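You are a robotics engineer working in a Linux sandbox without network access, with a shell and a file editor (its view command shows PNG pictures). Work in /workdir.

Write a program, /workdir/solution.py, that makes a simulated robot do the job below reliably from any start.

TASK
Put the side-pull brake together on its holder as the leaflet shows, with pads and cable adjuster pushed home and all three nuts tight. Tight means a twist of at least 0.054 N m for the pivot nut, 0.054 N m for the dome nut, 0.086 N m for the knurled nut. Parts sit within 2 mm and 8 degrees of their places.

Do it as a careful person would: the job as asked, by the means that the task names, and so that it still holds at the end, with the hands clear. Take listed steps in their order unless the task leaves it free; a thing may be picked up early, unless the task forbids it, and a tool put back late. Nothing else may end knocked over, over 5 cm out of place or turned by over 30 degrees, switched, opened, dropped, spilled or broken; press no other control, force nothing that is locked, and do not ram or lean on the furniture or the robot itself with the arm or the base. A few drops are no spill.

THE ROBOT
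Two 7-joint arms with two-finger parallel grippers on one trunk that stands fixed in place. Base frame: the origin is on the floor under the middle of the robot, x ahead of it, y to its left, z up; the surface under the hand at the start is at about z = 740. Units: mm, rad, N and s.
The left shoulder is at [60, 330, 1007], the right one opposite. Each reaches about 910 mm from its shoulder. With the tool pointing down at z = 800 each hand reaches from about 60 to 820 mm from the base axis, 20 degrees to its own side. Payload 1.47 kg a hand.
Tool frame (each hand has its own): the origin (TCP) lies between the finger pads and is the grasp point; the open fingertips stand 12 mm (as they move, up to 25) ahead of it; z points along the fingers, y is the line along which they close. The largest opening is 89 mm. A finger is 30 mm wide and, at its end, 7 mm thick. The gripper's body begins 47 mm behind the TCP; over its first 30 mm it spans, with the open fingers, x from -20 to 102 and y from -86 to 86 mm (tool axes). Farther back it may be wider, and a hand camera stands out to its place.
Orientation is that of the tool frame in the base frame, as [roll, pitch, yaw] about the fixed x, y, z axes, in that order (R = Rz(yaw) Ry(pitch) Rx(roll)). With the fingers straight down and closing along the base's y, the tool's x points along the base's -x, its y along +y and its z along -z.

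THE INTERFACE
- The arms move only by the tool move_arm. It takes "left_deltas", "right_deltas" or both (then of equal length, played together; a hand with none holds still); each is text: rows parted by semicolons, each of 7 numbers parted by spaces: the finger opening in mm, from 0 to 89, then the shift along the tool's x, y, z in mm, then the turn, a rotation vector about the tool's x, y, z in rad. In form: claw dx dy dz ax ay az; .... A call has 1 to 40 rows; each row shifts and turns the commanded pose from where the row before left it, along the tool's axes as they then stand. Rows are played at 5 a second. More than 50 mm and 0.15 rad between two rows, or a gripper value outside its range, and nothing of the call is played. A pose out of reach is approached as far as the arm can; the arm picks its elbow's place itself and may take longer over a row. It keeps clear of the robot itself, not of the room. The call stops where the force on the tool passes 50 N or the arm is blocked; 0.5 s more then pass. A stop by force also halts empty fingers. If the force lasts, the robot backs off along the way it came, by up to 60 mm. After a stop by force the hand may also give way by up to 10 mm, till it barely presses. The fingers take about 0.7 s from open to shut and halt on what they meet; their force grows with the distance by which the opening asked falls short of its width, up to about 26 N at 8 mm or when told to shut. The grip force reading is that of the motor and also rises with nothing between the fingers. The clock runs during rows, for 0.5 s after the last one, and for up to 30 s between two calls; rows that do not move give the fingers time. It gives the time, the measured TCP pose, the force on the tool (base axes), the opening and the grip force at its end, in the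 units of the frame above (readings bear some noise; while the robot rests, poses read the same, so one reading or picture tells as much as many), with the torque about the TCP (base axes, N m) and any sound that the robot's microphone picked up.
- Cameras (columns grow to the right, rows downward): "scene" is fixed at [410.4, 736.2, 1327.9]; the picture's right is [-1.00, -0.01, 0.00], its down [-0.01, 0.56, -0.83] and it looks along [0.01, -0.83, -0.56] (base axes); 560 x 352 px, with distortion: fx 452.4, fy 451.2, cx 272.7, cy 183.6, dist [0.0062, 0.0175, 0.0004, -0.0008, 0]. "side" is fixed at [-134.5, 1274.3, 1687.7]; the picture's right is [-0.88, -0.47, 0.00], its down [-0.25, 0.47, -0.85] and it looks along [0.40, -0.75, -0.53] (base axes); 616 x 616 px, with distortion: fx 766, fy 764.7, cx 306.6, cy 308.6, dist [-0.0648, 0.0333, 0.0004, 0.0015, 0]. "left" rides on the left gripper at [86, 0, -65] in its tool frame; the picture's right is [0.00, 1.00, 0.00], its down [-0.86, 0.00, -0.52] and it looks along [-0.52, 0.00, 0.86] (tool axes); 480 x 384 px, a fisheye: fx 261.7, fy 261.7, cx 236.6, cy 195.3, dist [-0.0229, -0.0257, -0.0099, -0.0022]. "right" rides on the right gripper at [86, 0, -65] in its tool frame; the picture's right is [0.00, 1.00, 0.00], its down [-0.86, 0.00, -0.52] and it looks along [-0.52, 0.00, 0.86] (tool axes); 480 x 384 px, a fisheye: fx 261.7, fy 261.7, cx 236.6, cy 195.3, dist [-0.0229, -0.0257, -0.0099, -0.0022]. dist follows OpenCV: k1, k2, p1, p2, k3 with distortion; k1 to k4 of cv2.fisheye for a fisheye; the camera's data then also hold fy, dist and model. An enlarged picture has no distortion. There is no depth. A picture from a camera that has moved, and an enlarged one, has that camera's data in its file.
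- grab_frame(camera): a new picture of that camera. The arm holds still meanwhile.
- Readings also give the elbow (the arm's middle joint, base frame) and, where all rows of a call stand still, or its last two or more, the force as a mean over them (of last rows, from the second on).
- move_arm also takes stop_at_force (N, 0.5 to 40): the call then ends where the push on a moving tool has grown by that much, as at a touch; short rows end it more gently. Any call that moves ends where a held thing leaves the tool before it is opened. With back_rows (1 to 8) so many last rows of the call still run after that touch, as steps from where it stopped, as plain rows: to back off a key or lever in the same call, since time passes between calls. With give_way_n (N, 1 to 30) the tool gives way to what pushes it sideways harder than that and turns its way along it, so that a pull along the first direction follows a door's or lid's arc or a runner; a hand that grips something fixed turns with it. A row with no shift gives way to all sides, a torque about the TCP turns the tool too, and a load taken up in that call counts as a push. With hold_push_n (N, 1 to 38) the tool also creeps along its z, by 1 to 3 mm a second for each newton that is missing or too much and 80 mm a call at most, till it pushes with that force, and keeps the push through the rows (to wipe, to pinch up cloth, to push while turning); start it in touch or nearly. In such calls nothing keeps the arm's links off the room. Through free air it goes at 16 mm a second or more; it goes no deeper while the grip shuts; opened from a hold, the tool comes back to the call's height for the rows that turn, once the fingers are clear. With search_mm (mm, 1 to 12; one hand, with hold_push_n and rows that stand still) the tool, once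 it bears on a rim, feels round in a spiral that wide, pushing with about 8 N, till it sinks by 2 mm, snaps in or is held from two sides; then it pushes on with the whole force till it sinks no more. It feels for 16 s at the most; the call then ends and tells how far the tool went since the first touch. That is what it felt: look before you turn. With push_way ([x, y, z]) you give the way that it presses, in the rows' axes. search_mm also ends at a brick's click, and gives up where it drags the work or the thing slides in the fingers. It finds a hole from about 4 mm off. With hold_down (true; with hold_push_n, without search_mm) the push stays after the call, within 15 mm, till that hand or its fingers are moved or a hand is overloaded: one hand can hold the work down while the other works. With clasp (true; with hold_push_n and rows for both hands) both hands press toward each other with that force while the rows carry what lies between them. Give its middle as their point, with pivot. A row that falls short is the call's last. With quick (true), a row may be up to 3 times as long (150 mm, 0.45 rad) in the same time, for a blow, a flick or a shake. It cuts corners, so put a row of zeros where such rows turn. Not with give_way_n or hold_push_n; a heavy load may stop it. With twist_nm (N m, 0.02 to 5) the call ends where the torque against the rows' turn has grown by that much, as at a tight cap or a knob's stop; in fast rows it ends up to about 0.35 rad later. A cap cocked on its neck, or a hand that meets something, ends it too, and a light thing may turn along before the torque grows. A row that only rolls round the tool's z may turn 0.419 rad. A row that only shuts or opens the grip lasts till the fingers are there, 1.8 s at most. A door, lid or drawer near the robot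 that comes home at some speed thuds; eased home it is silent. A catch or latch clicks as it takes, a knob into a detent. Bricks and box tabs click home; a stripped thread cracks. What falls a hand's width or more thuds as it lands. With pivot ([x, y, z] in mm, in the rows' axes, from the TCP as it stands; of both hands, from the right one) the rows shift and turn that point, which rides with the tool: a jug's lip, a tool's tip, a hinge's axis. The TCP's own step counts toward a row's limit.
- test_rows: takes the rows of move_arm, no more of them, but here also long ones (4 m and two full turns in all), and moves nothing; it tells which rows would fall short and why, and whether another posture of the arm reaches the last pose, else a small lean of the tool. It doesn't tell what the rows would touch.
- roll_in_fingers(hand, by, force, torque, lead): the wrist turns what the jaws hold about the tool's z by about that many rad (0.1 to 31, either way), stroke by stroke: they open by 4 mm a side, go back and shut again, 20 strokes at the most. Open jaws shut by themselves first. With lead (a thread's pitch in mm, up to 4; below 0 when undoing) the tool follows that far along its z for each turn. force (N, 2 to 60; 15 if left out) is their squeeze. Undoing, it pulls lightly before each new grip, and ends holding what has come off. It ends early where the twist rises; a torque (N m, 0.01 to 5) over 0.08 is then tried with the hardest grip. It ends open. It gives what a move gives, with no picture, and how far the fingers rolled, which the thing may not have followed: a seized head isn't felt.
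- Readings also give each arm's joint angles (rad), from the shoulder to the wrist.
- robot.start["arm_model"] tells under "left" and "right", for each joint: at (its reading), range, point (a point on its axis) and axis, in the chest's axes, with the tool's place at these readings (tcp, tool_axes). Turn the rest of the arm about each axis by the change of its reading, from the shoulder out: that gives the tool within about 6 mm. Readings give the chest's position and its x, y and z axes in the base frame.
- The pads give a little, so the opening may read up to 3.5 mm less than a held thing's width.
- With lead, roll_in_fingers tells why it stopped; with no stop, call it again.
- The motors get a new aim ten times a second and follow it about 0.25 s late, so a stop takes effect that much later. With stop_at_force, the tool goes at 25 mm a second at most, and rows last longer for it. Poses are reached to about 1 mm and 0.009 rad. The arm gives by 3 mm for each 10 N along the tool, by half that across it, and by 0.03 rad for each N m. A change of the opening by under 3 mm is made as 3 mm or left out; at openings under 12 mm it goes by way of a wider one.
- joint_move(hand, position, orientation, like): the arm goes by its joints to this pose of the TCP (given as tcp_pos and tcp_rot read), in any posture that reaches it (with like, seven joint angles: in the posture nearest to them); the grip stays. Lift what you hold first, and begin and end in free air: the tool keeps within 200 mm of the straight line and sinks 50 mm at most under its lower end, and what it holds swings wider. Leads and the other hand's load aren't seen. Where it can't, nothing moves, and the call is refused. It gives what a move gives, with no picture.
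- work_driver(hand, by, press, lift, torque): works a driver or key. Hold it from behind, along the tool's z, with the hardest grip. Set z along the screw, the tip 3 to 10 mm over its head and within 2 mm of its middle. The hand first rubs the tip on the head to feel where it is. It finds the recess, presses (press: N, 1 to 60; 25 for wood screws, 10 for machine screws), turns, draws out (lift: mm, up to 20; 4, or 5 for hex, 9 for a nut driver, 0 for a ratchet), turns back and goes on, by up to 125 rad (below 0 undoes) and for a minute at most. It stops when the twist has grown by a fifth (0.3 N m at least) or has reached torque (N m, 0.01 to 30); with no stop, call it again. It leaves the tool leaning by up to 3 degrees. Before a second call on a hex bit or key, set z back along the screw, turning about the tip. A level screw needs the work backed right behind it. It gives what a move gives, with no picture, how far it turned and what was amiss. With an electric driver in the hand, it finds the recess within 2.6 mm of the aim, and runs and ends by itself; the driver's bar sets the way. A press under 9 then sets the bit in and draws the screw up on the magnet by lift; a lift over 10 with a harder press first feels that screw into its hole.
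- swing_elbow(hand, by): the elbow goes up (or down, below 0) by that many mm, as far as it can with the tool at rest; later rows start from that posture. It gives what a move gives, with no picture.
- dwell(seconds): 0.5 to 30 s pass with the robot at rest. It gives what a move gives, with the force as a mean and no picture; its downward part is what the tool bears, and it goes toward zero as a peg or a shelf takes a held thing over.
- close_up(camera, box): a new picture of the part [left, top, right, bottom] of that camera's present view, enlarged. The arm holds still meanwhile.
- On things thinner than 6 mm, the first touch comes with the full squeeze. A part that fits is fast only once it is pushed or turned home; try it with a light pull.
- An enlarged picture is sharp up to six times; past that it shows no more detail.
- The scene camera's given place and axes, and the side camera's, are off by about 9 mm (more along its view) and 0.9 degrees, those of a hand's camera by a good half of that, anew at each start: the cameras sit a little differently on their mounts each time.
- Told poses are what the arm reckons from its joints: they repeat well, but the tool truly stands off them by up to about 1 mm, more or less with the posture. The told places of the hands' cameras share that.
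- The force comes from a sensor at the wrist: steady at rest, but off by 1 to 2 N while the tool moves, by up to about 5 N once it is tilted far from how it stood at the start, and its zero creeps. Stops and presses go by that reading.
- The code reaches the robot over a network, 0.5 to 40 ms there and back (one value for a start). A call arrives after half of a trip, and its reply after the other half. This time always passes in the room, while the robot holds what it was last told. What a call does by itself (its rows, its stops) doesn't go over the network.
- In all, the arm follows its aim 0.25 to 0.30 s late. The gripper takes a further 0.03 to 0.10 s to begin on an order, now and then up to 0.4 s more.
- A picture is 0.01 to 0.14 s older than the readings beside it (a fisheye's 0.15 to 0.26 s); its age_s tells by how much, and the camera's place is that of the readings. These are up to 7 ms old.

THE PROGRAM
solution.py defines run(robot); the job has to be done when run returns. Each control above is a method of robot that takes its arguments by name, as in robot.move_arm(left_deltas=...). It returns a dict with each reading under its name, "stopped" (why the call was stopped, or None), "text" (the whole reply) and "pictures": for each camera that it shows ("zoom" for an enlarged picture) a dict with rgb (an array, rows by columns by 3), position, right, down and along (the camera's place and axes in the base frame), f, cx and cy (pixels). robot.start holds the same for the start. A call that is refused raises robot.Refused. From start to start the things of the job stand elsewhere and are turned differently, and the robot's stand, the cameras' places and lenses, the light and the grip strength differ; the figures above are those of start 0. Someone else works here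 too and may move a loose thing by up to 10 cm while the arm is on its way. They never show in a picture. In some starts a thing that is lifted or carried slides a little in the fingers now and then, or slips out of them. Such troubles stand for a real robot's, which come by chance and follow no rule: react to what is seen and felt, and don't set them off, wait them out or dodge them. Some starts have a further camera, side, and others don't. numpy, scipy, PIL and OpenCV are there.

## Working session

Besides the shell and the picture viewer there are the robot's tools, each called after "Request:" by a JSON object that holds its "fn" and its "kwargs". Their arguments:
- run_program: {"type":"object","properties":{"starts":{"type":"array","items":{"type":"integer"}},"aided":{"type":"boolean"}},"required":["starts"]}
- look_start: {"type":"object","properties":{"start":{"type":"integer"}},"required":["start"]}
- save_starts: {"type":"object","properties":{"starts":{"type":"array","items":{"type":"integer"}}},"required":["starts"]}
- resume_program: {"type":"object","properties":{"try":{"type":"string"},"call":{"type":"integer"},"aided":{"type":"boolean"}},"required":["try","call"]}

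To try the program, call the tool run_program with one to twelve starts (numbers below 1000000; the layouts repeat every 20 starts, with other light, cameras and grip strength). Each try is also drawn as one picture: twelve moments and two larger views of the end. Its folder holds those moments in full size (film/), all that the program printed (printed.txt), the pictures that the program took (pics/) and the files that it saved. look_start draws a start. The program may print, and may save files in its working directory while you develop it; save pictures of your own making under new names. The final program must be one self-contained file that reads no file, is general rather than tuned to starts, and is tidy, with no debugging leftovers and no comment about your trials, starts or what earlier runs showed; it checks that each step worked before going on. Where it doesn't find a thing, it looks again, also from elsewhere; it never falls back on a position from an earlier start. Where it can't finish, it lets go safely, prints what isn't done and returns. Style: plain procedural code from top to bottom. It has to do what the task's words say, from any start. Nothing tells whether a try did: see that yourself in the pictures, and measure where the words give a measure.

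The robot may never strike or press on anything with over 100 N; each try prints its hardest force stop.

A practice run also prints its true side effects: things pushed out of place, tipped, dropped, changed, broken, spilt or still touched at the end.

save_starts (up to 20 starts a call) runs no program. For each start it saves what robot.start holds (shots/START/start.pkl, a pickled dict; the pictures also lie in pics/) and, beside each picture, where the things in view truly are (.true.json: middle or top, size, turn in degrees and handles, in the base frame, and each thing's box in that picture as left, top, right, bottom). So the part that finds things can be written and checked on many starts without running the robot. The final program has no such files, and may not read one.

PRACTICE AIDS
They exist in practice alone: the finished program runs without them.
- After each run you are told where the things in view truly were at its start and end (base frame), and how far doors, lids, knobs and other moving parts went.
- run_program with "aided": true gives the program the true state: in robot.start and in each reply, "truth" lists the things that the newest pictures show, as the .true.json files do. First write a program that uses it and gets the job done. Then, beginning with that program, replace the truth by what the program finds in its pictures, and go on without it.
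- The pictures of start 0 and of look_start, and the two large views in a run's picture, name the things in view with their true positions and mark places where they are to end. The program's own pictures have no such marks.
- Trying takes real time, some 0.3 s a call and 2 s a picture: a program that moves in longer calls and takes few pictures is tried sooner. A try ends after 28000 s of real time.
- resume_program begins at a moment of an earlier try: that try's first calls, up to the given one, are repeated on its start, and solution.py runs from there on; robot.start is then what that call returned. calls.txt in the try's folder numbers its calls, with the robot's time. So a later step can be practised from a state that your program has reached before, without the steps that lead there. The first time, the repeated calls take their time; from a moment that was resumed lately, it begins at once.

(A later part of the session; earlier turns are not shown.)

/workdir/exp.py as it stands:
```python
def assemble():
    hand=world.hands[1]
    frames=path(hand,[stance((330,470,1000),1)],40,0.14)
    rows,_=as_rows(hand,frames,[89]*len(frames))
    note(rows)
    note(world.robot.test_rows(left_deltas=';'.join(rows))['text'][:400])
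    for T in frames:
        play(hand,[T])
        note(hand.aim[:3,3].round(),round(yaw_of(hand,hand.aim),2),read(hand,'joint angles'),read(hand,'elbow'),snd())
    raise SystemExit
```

View /workdir/pics/a.png

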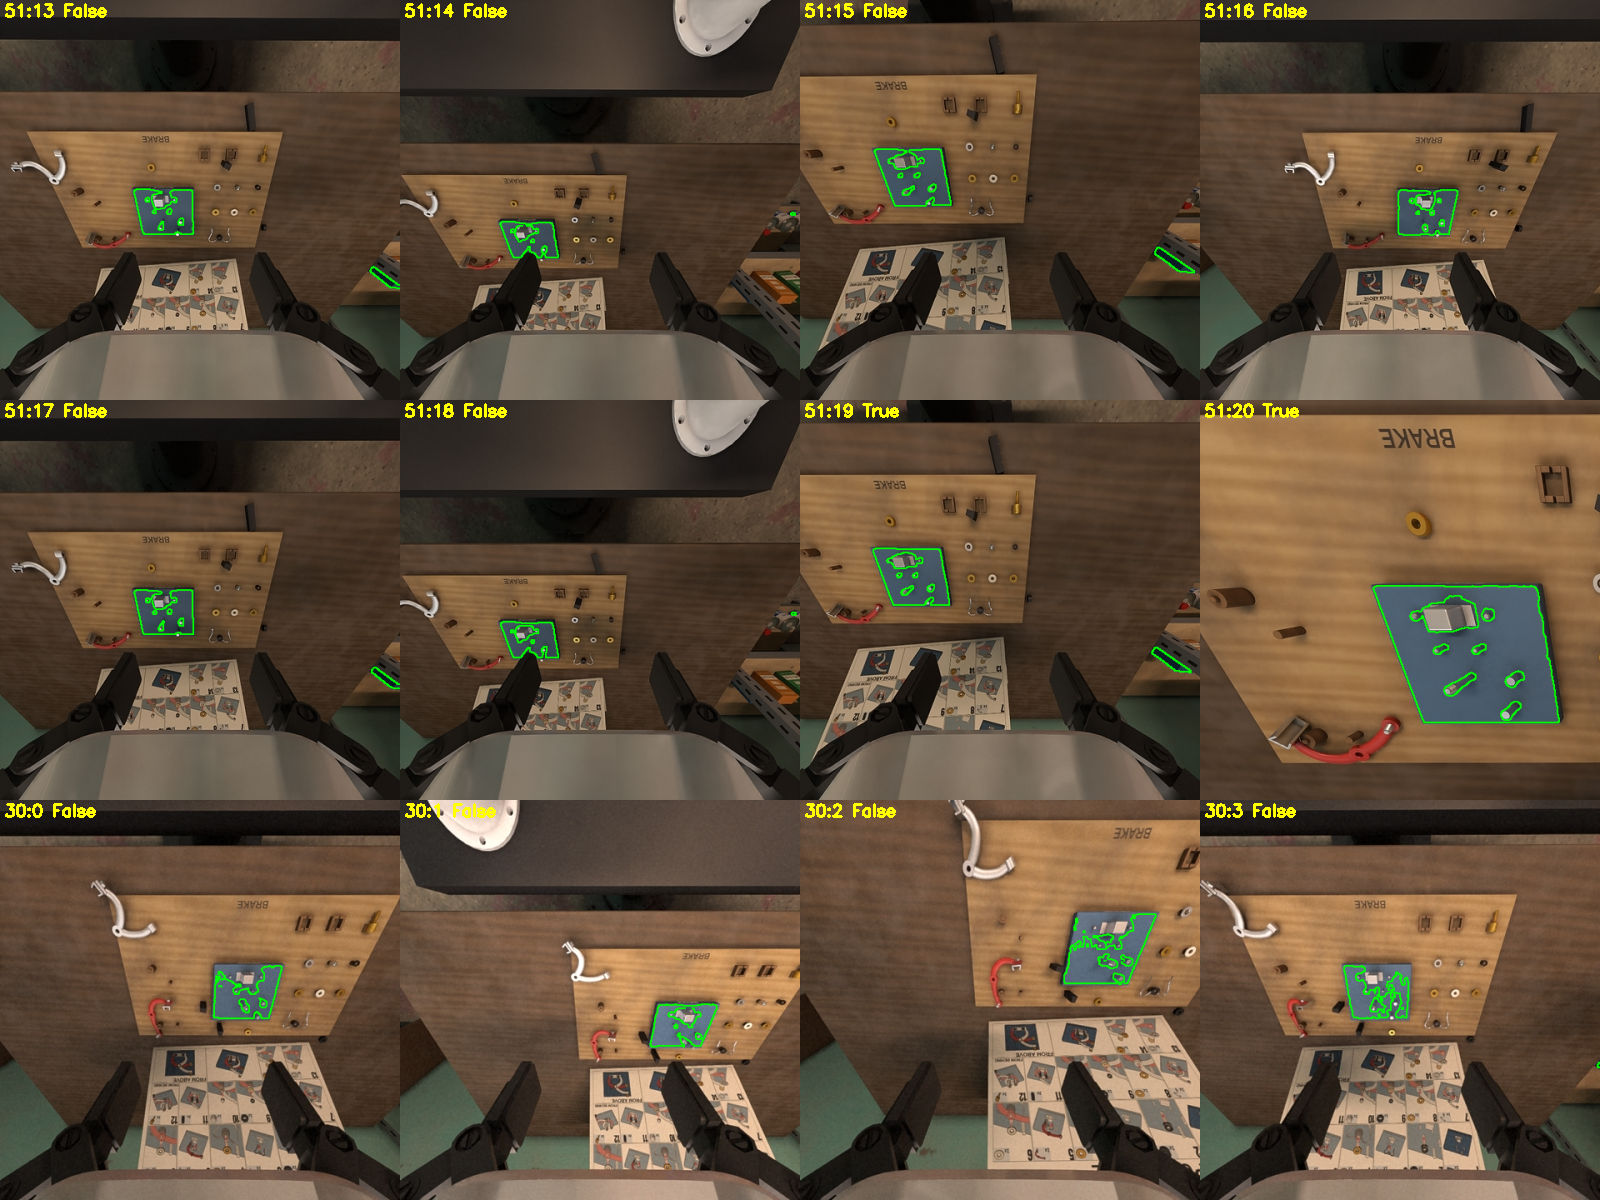

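```bash
cd /workdir && ls && wc -l src/* devhooks.py exp.py exp_old.py mock.py && cat src/a_geom.py src/d_motion.py
```

```text
D3.pkl
build.sh
collect.py
dev.py
devhooks.py
exp.py
exp_old.py
lib0.py
m0.txt
m1.txt
m_holder.py
m_holder2.py
m_holder3.py
m_red.py
m_silver.py
m_small.py
m_small2.py
m_stand.py
mock.py
mont.py
pics
runs
shots
solution.py
src
src_bak_0130
src_bak_0330
start0
t1.py
t10.py
t11.py
t12.py
t13.py
t14.py
t15.py
t16.py
t17.py
t18.py
t19.py
t2.py
t3.py
t4.py
t5.py
t6.py
t7.py
t8.py
t9.py
tr.py
tri.py
  144 src/a_geom.py
  138 src/b_fit.py
  207 src/c_models.py
  166 src/d_motion.py
  155 src/e_look.py
  323 src/f_find.py
  224 src/g_plan.py
  338 src/h_work.py
  178 src/i_job.py
   43 devhooks.py
   10 exp.py
   24 exp_old.py
   66 mock.py
 2016 total
from types import SimpleNamespace

import numpy as np
import cv2
from scipy.interpolate import CubicSpline
from scipy.spatial.transform import Rotation

X, Y, Z = np.eye(3)


# ---------------------------------------------------------------- frames

def unit(v):
    v = np.asarray(v, float)
    return v / np.maximum(np.linalg.norm(v, axis=-1, keepdims=True), 1e-12)


def frame(p=(0, 0, 0), R=None):
    T = np.eye(4)
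    T[:3, 3] = p
    if R is not None:
        T[:3, :3] = R
    return T


def shift(x=0.0, y=0.0, z=0.0):
    return frame((x, y, z))


def turn(axis, angle=1.0):
    return frame(R=cv2.Rodrigues(np.asarray(axis, float) * angle)[0])


def nudge(v):
    """The frame of a shift v[:3] and a rotation vector v[3:]."""
    return frame(v[:3], cv2.Rodrigues(np.array(v[3:6], float))[0])


def inv(T):
    return frame(-T[:3, :3].T @ T[:3, 3], T[:3, :3].T)


def apply(T, points):
    return np.asarray(points, float) @ T[:3, :3].T + T[:3, 3]


def rotvec(T):
    return Rotation.from_matrix(T[:3, :3]).as_rotvec()


def wrap(angle):
    return (angle + np.pi) % (2 * np.pi) - np.pi


def heading(v):
    return np.arctan2(v[1], v[0])


def tilt(T):
    return np.arccos(np.clip(T[2, 2], -1, 1))


def swing(a, b):
    """The shortest rotation that takes direction a to direction b."""
    a, b = unit(a), unit(b)
    axis = np.cross(a, b)
    if np.linalg.norm(axis) < 1e-9:
        axis = np.cross(a, X if abs(a[0]) < 0.9 else Y)
    return turn(unit(axis), np.arccos(np.clip(a @ b, -1, 1)))


# ---------------------------------------------------------------- shapes
# A shape is a list of lofts; a loft is an array of rings (rings x corners x 3) with convex bands between them.

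def lathe(profile, T=np.eye(4), n=24, phase=0.0):
    """A body of revolution about the z axis of T from (radius, height) pairs; n = 6 gives a hexagon."""
    a = phase + np.arange(n) * 2 * np.pi / n
    grow = 1.0 if n < 12 else 2 / (1 + np.cos(np.pi / n))
    return apply(T, [np.c_[grow * r * np.cos(a), grow * r * np.sin(a), np.full(n, z)] for r, z in profile])


def post(x, y, r, z0, z1, n=24):
    return lathe([(r, z0), (r, z1)], shift(x, y), n)


def prism(outline, z0, z1, T=np.eye(4)):
    return apply(T, [np.c_[outline, np.full(len(outline), z)] for z in (z0, z1)])


def box(x0, x1, y0, y1, z0, z1):
    return prism([(x0, y0), (x1, y0), (x1, y1), (x0, y1)], z0, z1)


def tube(knots, bands=10, n=12):
    """A bent bar of oval section through knots (x, y, z, half width, half height)."""
    spline = CubicSpline(np.linspace(0, 1, len(knots)), np.array(knots, float))
    s = np.linspace(0, 1, bands + 1)
    k, along = spline(s), unit(spline(s, 1)[:, :3])
    side = unit(np.cross(Z, along))
    up = np.cross(along, side)
    a = np.arange(n)[None, :, None] * 2 * np.pi / n
    return k[:, None, :3] + (side * k[:, 3:4])[:, None] * np.cos(a) + (up * k[:, 4:5])[:, None] * np.sin(a)


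def placed(T, shape):
    return [apply(T, loft) for loft in shape]


def mesh(shape, holes=()):
    """Edges (ends and the normals of both faces) and convex blocks of a shape; holes are rims (frame, radius)."""
    edges, blocks = [], []
    for rings in shape:
        nxt = np.roll(rings, -1, 1)
        middle = rings.mean(1, keepdims=True)
        flat = unit(np.cross(rings - middle, nxt - middle).sum(1, keepdims=True))
        way = np.sign(((middle[-1] - middle[0]) * flat.mean(0)).sum())
        flat = way * flat
        side = way * unit(np.cross(nxt[1:] - rings[:-1], rings[1:] - nxt[:-1]))
        ones = np.ones((1, rings.shape[1], 1))
        below, above = np.concatenate([-flat[:1] * ones, side]), np.concatenate([side, flat[-1:] * ones])
        edges.append(np.stack([rings[:-1], rings[1:], np.roll(side, 1, 1), side], 2).reshape(-1, 4, 3))
        edges.append(np.stack([rings, nxt, below, above], 2).reshape(-1, 4, 3))
        for k in range(len(side)):
            normals = np.concatenate([side[k], -flat[k], flat[k + 1]])
            reach = (normals @ rings[k:k + 2].reshape(-1, 3).T).max(1)
            blocks.append(np.c_[normals, reach][np.arange(26) % len(normals)])
    for T, radius in holes:
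        rim = lathe([(radius, 0)], T)[0]
        up = np.tile(T[:3, 2], (len(rim), 1))
        edges.append(np.stack([rim, np.roll(rim, -1, 0), up, np.zeros_like(up)], 1))
    return {"shape": shape, "edges": np.concatenate(edges), "blocks": np.array(blocks, np.float32)}


def hidden(points, eye, blocks, slack=0.15):
    """Which points are behind one of the convex blocks, as seen from eye."""
    if len(points) == 0:
        return np.zeros(0, bool)
    normals = blocks[..., :3]
    room = (blocks[..., 3] - slack - normals @ eye.astype(np.float32))[..., None]
    rate = normals @ (points - eye).T.astype(np.float32)
    t = room / np.where(np.abs(rate) < 1e-6, np.float32(1e-6), rate)
    enter = np.where(rate < 0, t, 0).max(1)
    leave = np.where(rate >= 0, t, 1).min(1)
    return (enter < np.minimum(leave, 1)).any(0)


# ---------------------------------------------------------------- moving

class Trouble(Exception):
    """A step did not go as planned; it is looked at again and retried."""


world = SimpleNamespace(robot=None, reply=None, hands=[], holder=None, leaflet=None, parts=[], busy=None)
HOVER = 32.0
SIDE_STIFFNESS = 6.7


def note(*words):
    print(*words)


def new_hand(name):
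    side = 1 if name == "left" else -1
    hand = SimpleNamespace(name=name, side=side, lens=np.eye(4), mount=LENS, bias=np.eye(4), site=None,
                           opening=89.0, held=None, board=None, fisheye=world.reply["pictures"][name])
    hand.aim = tool(hand)
    return hand


def read(hand, what):
    return world.reply[f"{hand.name}_{what}"]


def told_tool(hand):
    return frame(read(hand, "tcp_pos"), Rotation.from_euler("xyz", read(hand, "tcp_rot")).as_matrix())


def tool(hand):
    """Where the tool is, in the same reckoning as the hand's camera."""
    T = told_tool(hand)
    return frame(T[:3, 3] + hand.bias[:3, 3], hand.bias[:3, :3] @ T[:3, :3])


def width(hand):
    return read(hand, "gripper_width")


def force(hand):
    return np.array(read(hand, "ft_force"))


def stance(position, yaw, way=-Z):
    """A tool frame: turned by yaw from the pose with the camera toward the robot, then leaned to point along way."""
    return shift(*position) @ swing(-Z, way) @ turn(Z, yaw) @ DOWN


def yaw_of(hand, T):
    """The yaw of a tool frame, counted within the range that this hand's wrist can go through."""
    yaw = heading(-(swing(T[:3, 2], -Z) @ T)[:3, 0])
    return hand.side * (2.5 + wrap(hand.side * yaw - 2.5))


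def line(hand, start, goal, step, swivel):
    """Frames from start to goal, at most step mm and swivel rad apart."""
    yaws = yaw_of(hand, start), yaw_of(hand, goal)
    lean = np.arccos(np.clip(start[:3, 2] @ goal[:3, 2], -1, 1))
    n = int(np.ceil(max(np.linalg.norm(goal[:3, 3] - start[:3, 3]) / step,
                        (abs(yaws[1] - yaws[0]) + lean) / swivel) - 1e-6))
    return [stance(start[:3, 3] + s * (goal[:3, 3] - start[:3, 3]), yaws[0] + s * (yaws[1] - yaws[0]),
                   start[:3, 2] + s * (goal[:3, 2] - start[:3, 2])) for s in np.arange(1, n + 1) / n]


def as_rows(hand, frames, openings):
    """The rows that lead through frames, and the commanded pose after each."""
    rows, aims, aim = [], [], hand.aim
    for T, opening in zip(frames, openings):
        step = inv(aim) @ T
        row = np.r_[step[:3, 3].round(1), rotvec(step).round(3)]
        aim = aim @ nudge(row)
        rows.append(" ".join(f"{v:.3f}" for v in (opening, *row)))
        aims.append(aim)
    return rows, aims


def path(hand, goals, step, swivel):
    frames = [hand.aim]
    for goal in goals:
        frames += line(hand, frames[-1], goal, step, swivel)
    return frames[1:]


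def reachable(hand, goals):
    frames = path(hand, goals, 400, 0.8) or [hand.aim]
    rows, _ = as_rows(hand, frames, [hand.opening] * len(frames))
    try:
        reply = world.robot.test_rows(**{f"{hand.name}_deltas": ";".join(rows)})
    except world.robot.Refused:
        return False
    return "every row is in reach" in reply["text"]


def play(hand, frames, openings=None, **options):
    """Plays frames; returns why the arm stopped early, or None."""
    openings = openings or [hand.opening] * len(frames)
    for first in range(0, len(frames), 40):
        rows, aims = as_rows(hand, frames[first:first + 40], openings[first:first + 40])
        start = hand.aim
        try:
            world.reply = world.robot.move_arm(**{f"{hand.name}_deltas": ";".join(rows)}, **options)
        except world.robot.Refused as refusal:
            raise Trouble(f"a move was refused: {refusal}")
        stopped, now = world.reply["stopped"], tool(hand)
        hand.aim = aims[-1]
        miss, load = now[:3, 3] - hand.aim[:3, 3], np.linalg.norm(force(hand))
        if stopped and "stop_at_force" in options and np.abs(rotvec(inv(start) @ hand.aim)).max() < 0.02:
            way = unit(hand.aim[:3, 3] - start[:3, 3])
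            hand.aim = shift(*way * (miss @ way)) @ hand.aim
        elif stopped:
            hand.aim = now
        elif np.linalg.norm(miss) + 130 * np.linalg.norm(rotvec(inv(now) @ hand.aim)) > 9 + load:
            hand.aim = now
            return "the arm fell short"
        elif load < 2.5 and len(set(rows)) > 1:
            hand.aim = hand.aim @ nudge(0.3 * np.r_[(inv(hand.aim) @ now)[:3, 3], rotvec(inv(hand.aim) @ now)])
        if stopped:
            return stopped
    return None


def move(hand, *goals, step=40.0):
    """Goes through goals in free air and comes to rest."""
    frames = path(hand, goals, step, 0.14)
    stopped = play(hand, frames + frames[-1:] * 2)
    if stopped:
        raise Trouble(stopped)


def set_fingers(hand, opening):
    hand.opening = float(np.clip(opening, 0, 89))
    play(hand, [hand.aim] * 2)


def raised(T, dz):
    return shift(z=dz) @ T


def clear_of_leaflet(hand, T):
    points = apply(inv(hand.site) @ T, OPEN_HAND)
    return (points[:, 2] > leaflet_at(points, 12)).all()


def route(hand, start, goal):
    """Goals that lead from start up, over everything on the table and down to goal."""
    for level in hand.site[2, 3] + np.array([140, 220, 300]):
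        ends = [raised(T, max(level - T[2, 3], 0)) for T in (start, goal)]
        if all(clear_of_leaflet(hand, T) for T in line(hand, *ends, 40, 0.3)):
            break
    return ends + [goal]


def park(hand):
    """Takes a hand up and off to its own side."""
    move(hand, raised(hand.aim, max(940 - hand.aim[2, 3], 0)), stance((330, hand.side * 470, 1000), hand.side))


def take_turn(hand):
    """Gives the room over the board to one hand."""
    if world.busy not in (None, hand):
        park(world.busy)
    world.busy = hand
```

```bash
cd /workdir && cat src/h_work.py
```

```text
# ---------------------------------------------------------------- taking and setting down

def approach(hand, goal, step, limit):
    """Goes straight to goal in short rows; returns whether something was touched on the way."""
    frames = path(hand, [goal], step, 0.02)
    stopped = play(hand, frames, stop_at_force=limit) if frames else None
    if stopped and "as much as was asked" not in stopped:
        raise Trouble(stopped)
    play(hand, [hand.aim] * 2)
    return bool(stopped)


def check_grip(plan, part):
    if not plan.gap - 3.5 < width(plan.hand) < plan.gap + 3:
        raise Trouble(f"the {part.name} is not in the fingers")


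def grasp(plan, part):
    """Closes the fingers on a part after a last look at it from just above."""
    hand, model, pose = plan.hand, part.model, plan.pose
    goals = route(hand, hand.aim, hand.site @ pose @ plan.grip @ shift(z=-HOVER))
    move(hand, goals[0])
    hand.opening = plan.opening
    move(hand, *goals[1:])
    part.pose, part.last = None, centre(model, pose)
    view = look(hand, apply(hand.site, part.last), model["radius"] + 12)
    spread = (2, 2, 1, 0.02, 0.02, 0.03) if part.kind in ARMS else (2, 2, 1e-3, 1e-5, 1e-5, 0.04)
    if off_seat(part, pose[:3, 3])[0] > 2:
        pose, score = judge(hand, part, pose, [view], spread, (22, 15, 10, 6, 4, 3))
        note("hover", part.name, round(score, 2), (centre(model, pose) - part.last).round(1), view["n"])
        if score < 0.38:
            raise Trouble(f"the {part.name} is not where it was")
    goal = hand.site @ pose @ plan.grip
    flat = part.kind in WASHERS and abs(apply(pose @ plan.grip, (0, 0, tip(plan.gap)))[2] - floor_at(part.last)) < 0.6
    move(hand, goal @ shift(z=-20))
    if not approach(hand, goal @ shift(z=-5), 3, 5):
        approach(hand, goal @ shift(z=2 * flat), 1, 3)
    miss = inv(goal) @ tool(hand)
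    note("reached", flat, miss[:3, 3].round(2), force(hand))
    if miss[2, 3] < -2:
        raise Trouble(f"the fingers could not get round the {part.name}")
    if flat:
        miss[2, 3] = 0
        play(hand, [hand.aim @ shift(z=0.8)] * 2)
    set_fingers(hand, 0)
    note("closed", width(hand), plan.gap, read(hand, "grasp_force"), force(hand))
    check_grip(plan, part)
    hand.held = inv(plan.grip @ shift(miss[0, 3], 0, miss[2, 3]))


def lift(plan, part):
    hand, zero = plan.hand, force(plan.hand)
    move(hand, raised(hand.aim, 5), step=2.5)
    if (force(hand) - zero)[2] < -8:
        hand.held = None
        raise Trouble(f"the {part.name} does not come loose")
    move(hand, raised(hand.aim, 30), step=10)
    check_grip(plan, part)


def let_go(hand):
    hand.held = None
    set_fingers(hand, width(hand) + 6)
    move(hand, hand.aim @ shift(z=-12), step=4)
    move(hand, hand.aim @ shift(z=-33), step=17)


def put_down(hand, part, pose):
    """Sets the held part down at a pose on the site, by touch."""
    goal = hand.site @ pose @ inv(hand.held)
    move(hand, *route(hand, hand.aim, raised(goal, 14)))
    touched = approach(hand, raised(goal, -1.5), 1.2, 3)
    note("put down", touched, (tool(hand) - goal)[:3, 3].round(1), force(hand))
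    part.last = centre(part.model, pose)
    let_go(hand)


def take(part):
    """Grips a part so that it can be fitted; one that lies on its side is first set upright."""
    for _ in range(4):
        if part.pose is None:
            locate(part)
        if plan := choose(part, fitting_plans):
            grasp(plan, part)
            return plan
        if not (plan := choose(part, turning_plans)):
            part.pose, part.last = None, centre(part.model, part.pose)
            break
        grasp(plan, part)
        lift(plan, part)
        put_down(plan.hand, part, plan.goal)
    raise Trouble(f"the {part.name} cannot be gripped as it lies")


# ---------------------------------------------------------------- fitting

def carry_along(thing, pose):
    """Notes a new pose for a thing and for all that is fitted to it."""
    for part in world.parts:
        if part.fitted and part.carrier is thing:
            carry_along(part, pose @ inv(thing.pose) @ part.pose)
    thing.pose = pose


def sight_held(hand, part, view):
    """Measures how a part sits in the fingers, and searches more widely if it has slid."""
    pivot = centre(part.model, hand.held)

    def held(q):
        return shift(*pivot) @ nudge(q) @ shift(*-pivot) @ hand.held

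    def attempt(start, spread):
        return fit(lambda q: [(view, part.model, inv(hand.mount) @ held(q), own_fingers(hand, view))], start, spread,
                   (16, 11, 7, 5, 3, 3), 4)

    q, quality = attempt(np.zeros(6), (1.5, 1, 1.5, 0.05, 0.05, 0.04) if part.kind in ARMS
                         else (1.5, 1, 1e-3, 0.01, 0.05, 0.04))
    note("held", part.name, q[:3].round(2), np.degrees(q[3:]).round(1), round(quality, 2), view["n"])
    if quality < 0.5:
        tries = [attempt((x, 0, z, 0, pitch, 0), (2, 1, 2, 0.05, 0.12, 0.05))
                 for x, z in ((0, 0), (-4, 0), (4, 0), (0, 4), (-8, 0), (8, 0)) for pitch in (0, -0.2, 0.2)]
        q, quality = max(tries + [(q, quality + 0.08)], key=lambda t: t[1])
        note("  wider", q[:3].round(2), np.degrees(q[3:]).round(1), round(quality, 2))
    hand.held = held(q)


def sight_holder(hand, view, hiding=()):
    """Measures where the holder stands and how the arms are swung; returns the site's frame as the view has it."""
    things = [world.holder] + [p for p in world.parts if p.fitted]
    arms = [p for p in things if p.kind in ARMS]
    C, H, hiding = site_in(hand, view), world.holder.pose, own_fingers(hand, view) + list(hiding)

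    def swung(p, r):
        """The change of a thing's pose, in the holder's frame."""
        for k, arm in enumerate(arms):
            if p is arm or p.carrier is arm:
                return shift(*r[6 + 3 * k:8 + 3 * k]) @ turn(Z, r[8 + 3 * k])
        return np.eye(4)

    def sights(r):
        frames = [C @ H @ nudge(r) @ swung(p, r) @ inv(H) @ p.pose for p in things]
        return [(view, p.model, T, hiding + [(o.model, U) for o, U in zip(things, frames) if o is not p])
                for p, T in zip(things, frames)]

    spread = np.r_[2, 2, 0.4, 0.002, 0.002, 0.01, [0.2, 0.2, 0.015] * len(arms)]
    r, quality = fit(sights, 0 * spread, spread, (18, 12, 8, 5, 3, 3))
    if quality < 0.3:
        note("holder lost", round(quality, 2), view["n"])
        raise Trouble("the holder is not where it was")
    for arm in arms:
        carry_along(arm, H @ swung(arm, r) @ inv(H) @ arm.pose)
    carry_along(world.holder, H @ shift(*r[:2]) @ turn(Z, r[5]))
    note("holder", r[:3].round(2), round(quality, 2), "at", world.holder.pose[:2, 3].round(1), np.degrees(heading(world.holder.pose[:, 0])).round(1), "arms", [(np.degrees(heading((inv(world.holder.pose) @ a.pose)[:, 0])).round(1), (inv(world.holder.pose) @ a.pose)[:2, 3].round(1)) for a in arms])
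    return hand.site @ H @ nudge(r) @ inv(world.holder.pose)


def slide(hand, way, goal, step, limit, zero):
    """Goes along way, on a pin or in a slot, as far as goal and yields to side forces; returns what is left."""
    left = np.inf
    for _ in range(4):
        touched = approach(hand, shift(*way * (way @ (goal - hand.aim)[:3, 3])) @ hand.aim, step, limit)
        push = force(hand) - zero
        aside = push - way * (way @ push)
        before, left = left, way @ (goal - tool(hand))[:3, 3]
        note("slide", touched, round(left, 2), push.round(1))
        if np.linalg.norm(aside) > 1.5:
            hand.aim = shift(*aside / SIDE_STIFFNESS + 0.2 * unit(aside)) @ hand.aim
        if not touched or left < 0.6 or (np.linalg.norm(aside) < 1.5 and left > before - 0.3):
            break
    return left


def guide_in(plan, part):
    """Brings a held part to the mouth of its seat and a little way in.

    Returns the way in, the tool's frame once the part is seated, and the force reading in free air.
    """
    hand, back = plan.hand, part.back
    rest, site = inv(part.carrier.pose) @ plan.goal, hand.site
    outside = part.travel - back @ (rest - part.seat)[:3, 3]

    def tool_at(out):
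        return site @ part.carrier.pose @ shift(*back * (outside + out)) @ rest @ inv(hand.held)

    move(hand, *route(hand, hand.aim, raised(tool_at(9), 2)))
    for _ in range(4):
        check_grip(plan, part)
        mouth = (tool_at(0) @ hand.held)[:3, 3]
        view = look(hand, mouth + Z * (6 if part.kind == "pad" else -6), 70 if part.kind in ARMS else 45)
        sight_held(hand, part, view)
        site = sight_holder(hand, view, [(part.model, inv(hand.mount) @ hand.held)])
        way = -(site @ part.carrier.pose)[:3, :3] @ back
        move(hand, tool_at(3.5), step=5)
        zero = force(hand)
        note("above", (inv(tool_at(0)) @ tool(hand))[:3, 3].round(2))
        depth = 3 - slide(hand, way, tool_at(-3), 0.8, 4, zero)
        note("entry", (inv(tool_at(0)) @ tool(hand))[:3, 3].round(2), force(hand))
        if depth > (-0.6 if part.kind == "dome" else 1.6):
            return way, tool_at(-outside), zero
        hand.held = inv(tool(hand)) @ shift(*-way * depth) @ tool(hand) @ hand.held
        move(hand, shift(*-way * 6) @ hand.aim, step=3)
    raise Trouble(f"the {part.name} does not go in")


def slide_home(hand, way, seated, zero):
    """Slides a part that has entered on to its seat; returns how far it stays short."""
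    if way @ (seated - hand.aim)[:3, 3] > 5:
        slide(hand, way, shift(*-way * 3) @ seated, 2, 8, zero)
    return slide(hand, way, seated, 0.8, 4, zero)


def press(hand, way, newtons, zero):
    """Pushes along way with a force while evening out side forces, and eases off again."""
    trail = [hand.aim]
    for _ in range(14):
        push = force(hand) - zero
        along = -way @ push
        if along >= newtons:
            break
        deeper = min((newtons + 1.5 - along) / (SIDE_STIFFNESS - 4.2 * abs(way[2])), 4 if along > 2 else 2)
        play(hand, [shift(*way * deeper + 0.7 * (push + along * way) / SIDE_STIFFNESS) @ hand.aim] * 2)
        note("  press", (force(hand) - zero).round(1), (inv(hand.site) @ tool(hand))[:3, 3].round(1), snd())
        trail.append(hand.aim)
    play(hand, trail[-1:] * 2 + trail[::-1] + trail[:1])


def holds_fast(hand, way, zero):
    """Tries the gripped part with a light pull against way, and gives it back."""
    start = hand.aim
    for out in (2, 3.5, 5):
        play(hand, [shift(*-way * out) @ start] * 2)
        pull = way @ (force(hand) - zero)
        note("  pull", out, (force(hand) - zero).round(1), (inv(hand.site) @ tool(hand))[:3, 3].round(1))
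        if pull > 3:
            break
    play(hand, [start] * 2)
    return pull > 3


def push_pad(hand, top):
    """Pushes a pad home with the shut fingertips; top is the middle of its upper end."""
    goal = stance(top + Z * tip(0), yaw_of(hand, hand.aim))
    hand.opening = 0.0
    move(hand, raised(goal, 6))
    zero = force(hand)
    approach(hand, raised(goal, -2), 1, 3)
    note("top", (tool(hand) - goal)[:3, 3].round(1))
    press(hand, -Z, 30, zero)
    move(hand, raised(hand.aim, 12), step=6)
    hand.opening = 30.0
    move(hand, raised(hand.aim, 28))


# ---------------------------------------------------------------- turning nuts

def twist(hand):
    return read(hand, "moment")[2]


def wrist_range(hand):
    """The yaws through which the hand can turn where it stands."""
    here, now = hand.aim[:3, 3], yaw_of(hand, hand.aim)
    low, high = (next((yaw for yaw in np.linspace(far, now, 7) if reachable(hand, [stance(here, yaw + spare)])), now)
                 for far, spare in zip(sorted((0.1 * hand.side, 4.6 * hand.side)), (-0.2, 0.15)))
    note("range", round(low, 1), round(high, 1))
    if high - low < 1.4:
        raise Trouble("the wrist has no room to turn")
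    return np.arange(low, high + 0.01, 0.1)


def clear_span(hand, heights, at, yaws, opening):
    """The widest span of the yaws through which the open hand at a position clears a height map."""
    points = hand_points(opening)
    clash = np.maximum([overlap(heights, apply(inv(hand.site) @ stance(at, yaw), points)) for yaw in yaws], 0)
    i, j = min(((i, j) for i in range(len(yaws)) for j in range(i + 11, len(yaws))),
               key=lambda s: 30 * clash[s[0]:s[1] + 1].max() + s[0] - s[1])
    return yaws[i], yaws[j]


def stroke(hand, start, axis, yaw_end, lowest, step):
    """Turns the gripped nut clockwise about a point of its axis, following its thread; returns whether it resisted."""
    span, drop = yaw_of(hand, start) - yaw_end, max(start[2, 3] - lowest, 0)
    angle, frames = 0.0, [start]
    while angle < span - 0.01:
        angle = min(angle + (step if drop - angle / (2 * np.pi) > 1.3 else 0.14), span)
        frames.append(shift(*axis - Z * min(angle / (2 * np.pi), drop)) @ turn(Z, -angle) @ shift(*-axis) @ start)
    stopped = play(hand, frames, twist_nm=0.05)
    if stopped and "torque" not in stopped:
        raise Trouble(stopped)
    return bool(stopped)


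def wrench(hand, yaw_end, enough, rest):
    """Turns on in small steps till the twist is enough or dies away; returns the greatest twist."""
    at, yaw, most = hand.aim[:3, 3], yaw_of(hand, hand.aim), 0
    for k in range(1, 15):
        if most >= enough or yaw - 0.05 * k < yaw_end or (k > 5 and most < 0.04):
            break
        play(hand, [stance(at, yaw - 0.05 * k)] * 2)
        most = max(most, twist(hand) - rest)
        note("  fine", twist(hand), width(hand), snd())
    return most


def screw_down(plan, part, seated, zero):
    """Turns a nut that sits on its thread, stroke by stroke, till it is tight."""
    hand, wanted, lowest = plan.hand, TIGHT[part.kind], seated[2, 3] - 0.2
    loose, period = (plan.gap + 4, 0.05) if part.kind == "knurled" else (plan.gap + 6, np.pi / 3)
    start, axis = hand.aim, np.r_[(hand.aim @ hand.held)[:2, 3], hand.aim[2, 3]]
    heights, yaws = relief(part)[0], wrist_range(hand)
    low = clear_span(hand, heights, axis, yaws, plan.gap)[0]
    rest, turned, most, stops = twist(hand), 0.0, 0.0, 0
    while turned < 2 * np.pi * (part.travel + 2):
        resisted = stroke(hand, start, axis, low, lowest, 0.4 if hand.held is None else 0.14)
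        note("stroke", resisted, round(turned, 1), round(hand.aim[2, 3] - seated[2, 3], 1), (force(hand) - zero).round(1), twist(hand), width(hand), snd())
        if resisted:
            now = wrench(hand, low - 0.15, wanted + 0.07, rest)
            most, stops = max(most, now), stops + (now > wanted)
            if most >= wanted + 0.07 or (stops >= 3 and most >= 1.3 * wanted):
                note("TIGHT", part.name, round(most, 2), "turns", round((turned + yaw_of(hand, start) - yaw_of(hand, hand.aim)) / 6.283, 2), round(hand.aim[2, 3] - seated[2, 3], 1))
                return
        yaw = yaw_of(hand, hand.aim)
        made = yaw_of(hand, start) - yaw
        turned, axis[2] = turned + max(made, 0.5), max(axis[2] - made / (2 * np.pi), lowest)
        if hand.held is not None:
            fast = holds_fast(hand, -Z, zero)
            note("ENGAGED", part.name, fast)
            hand.held, part.last = None, centre(part.model, seat_of(part))
        low, high = clear_span(hand, heights, axis, yaws, loose - 1)
        back = np.floor((high - yaw) / period) * period
        frames = [stance(axis, yaw + s * back) for s in np.r_[np.linspace(0, 1, int(abs(back) / 0.38) + 2)[1:], 1, 1, 1]]
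        play(hand, [hand.aim] + frames, [loose] * len(frames) + [0])
        check_grip(plan, part)
        axis[:2] += 0.5 * (force(hand) - zero)[:2] / SIDE_STIFFNESS
        start = stance(axis, yaw + back)
    raise Trouble(f"the {part.name} does not come tight")
```

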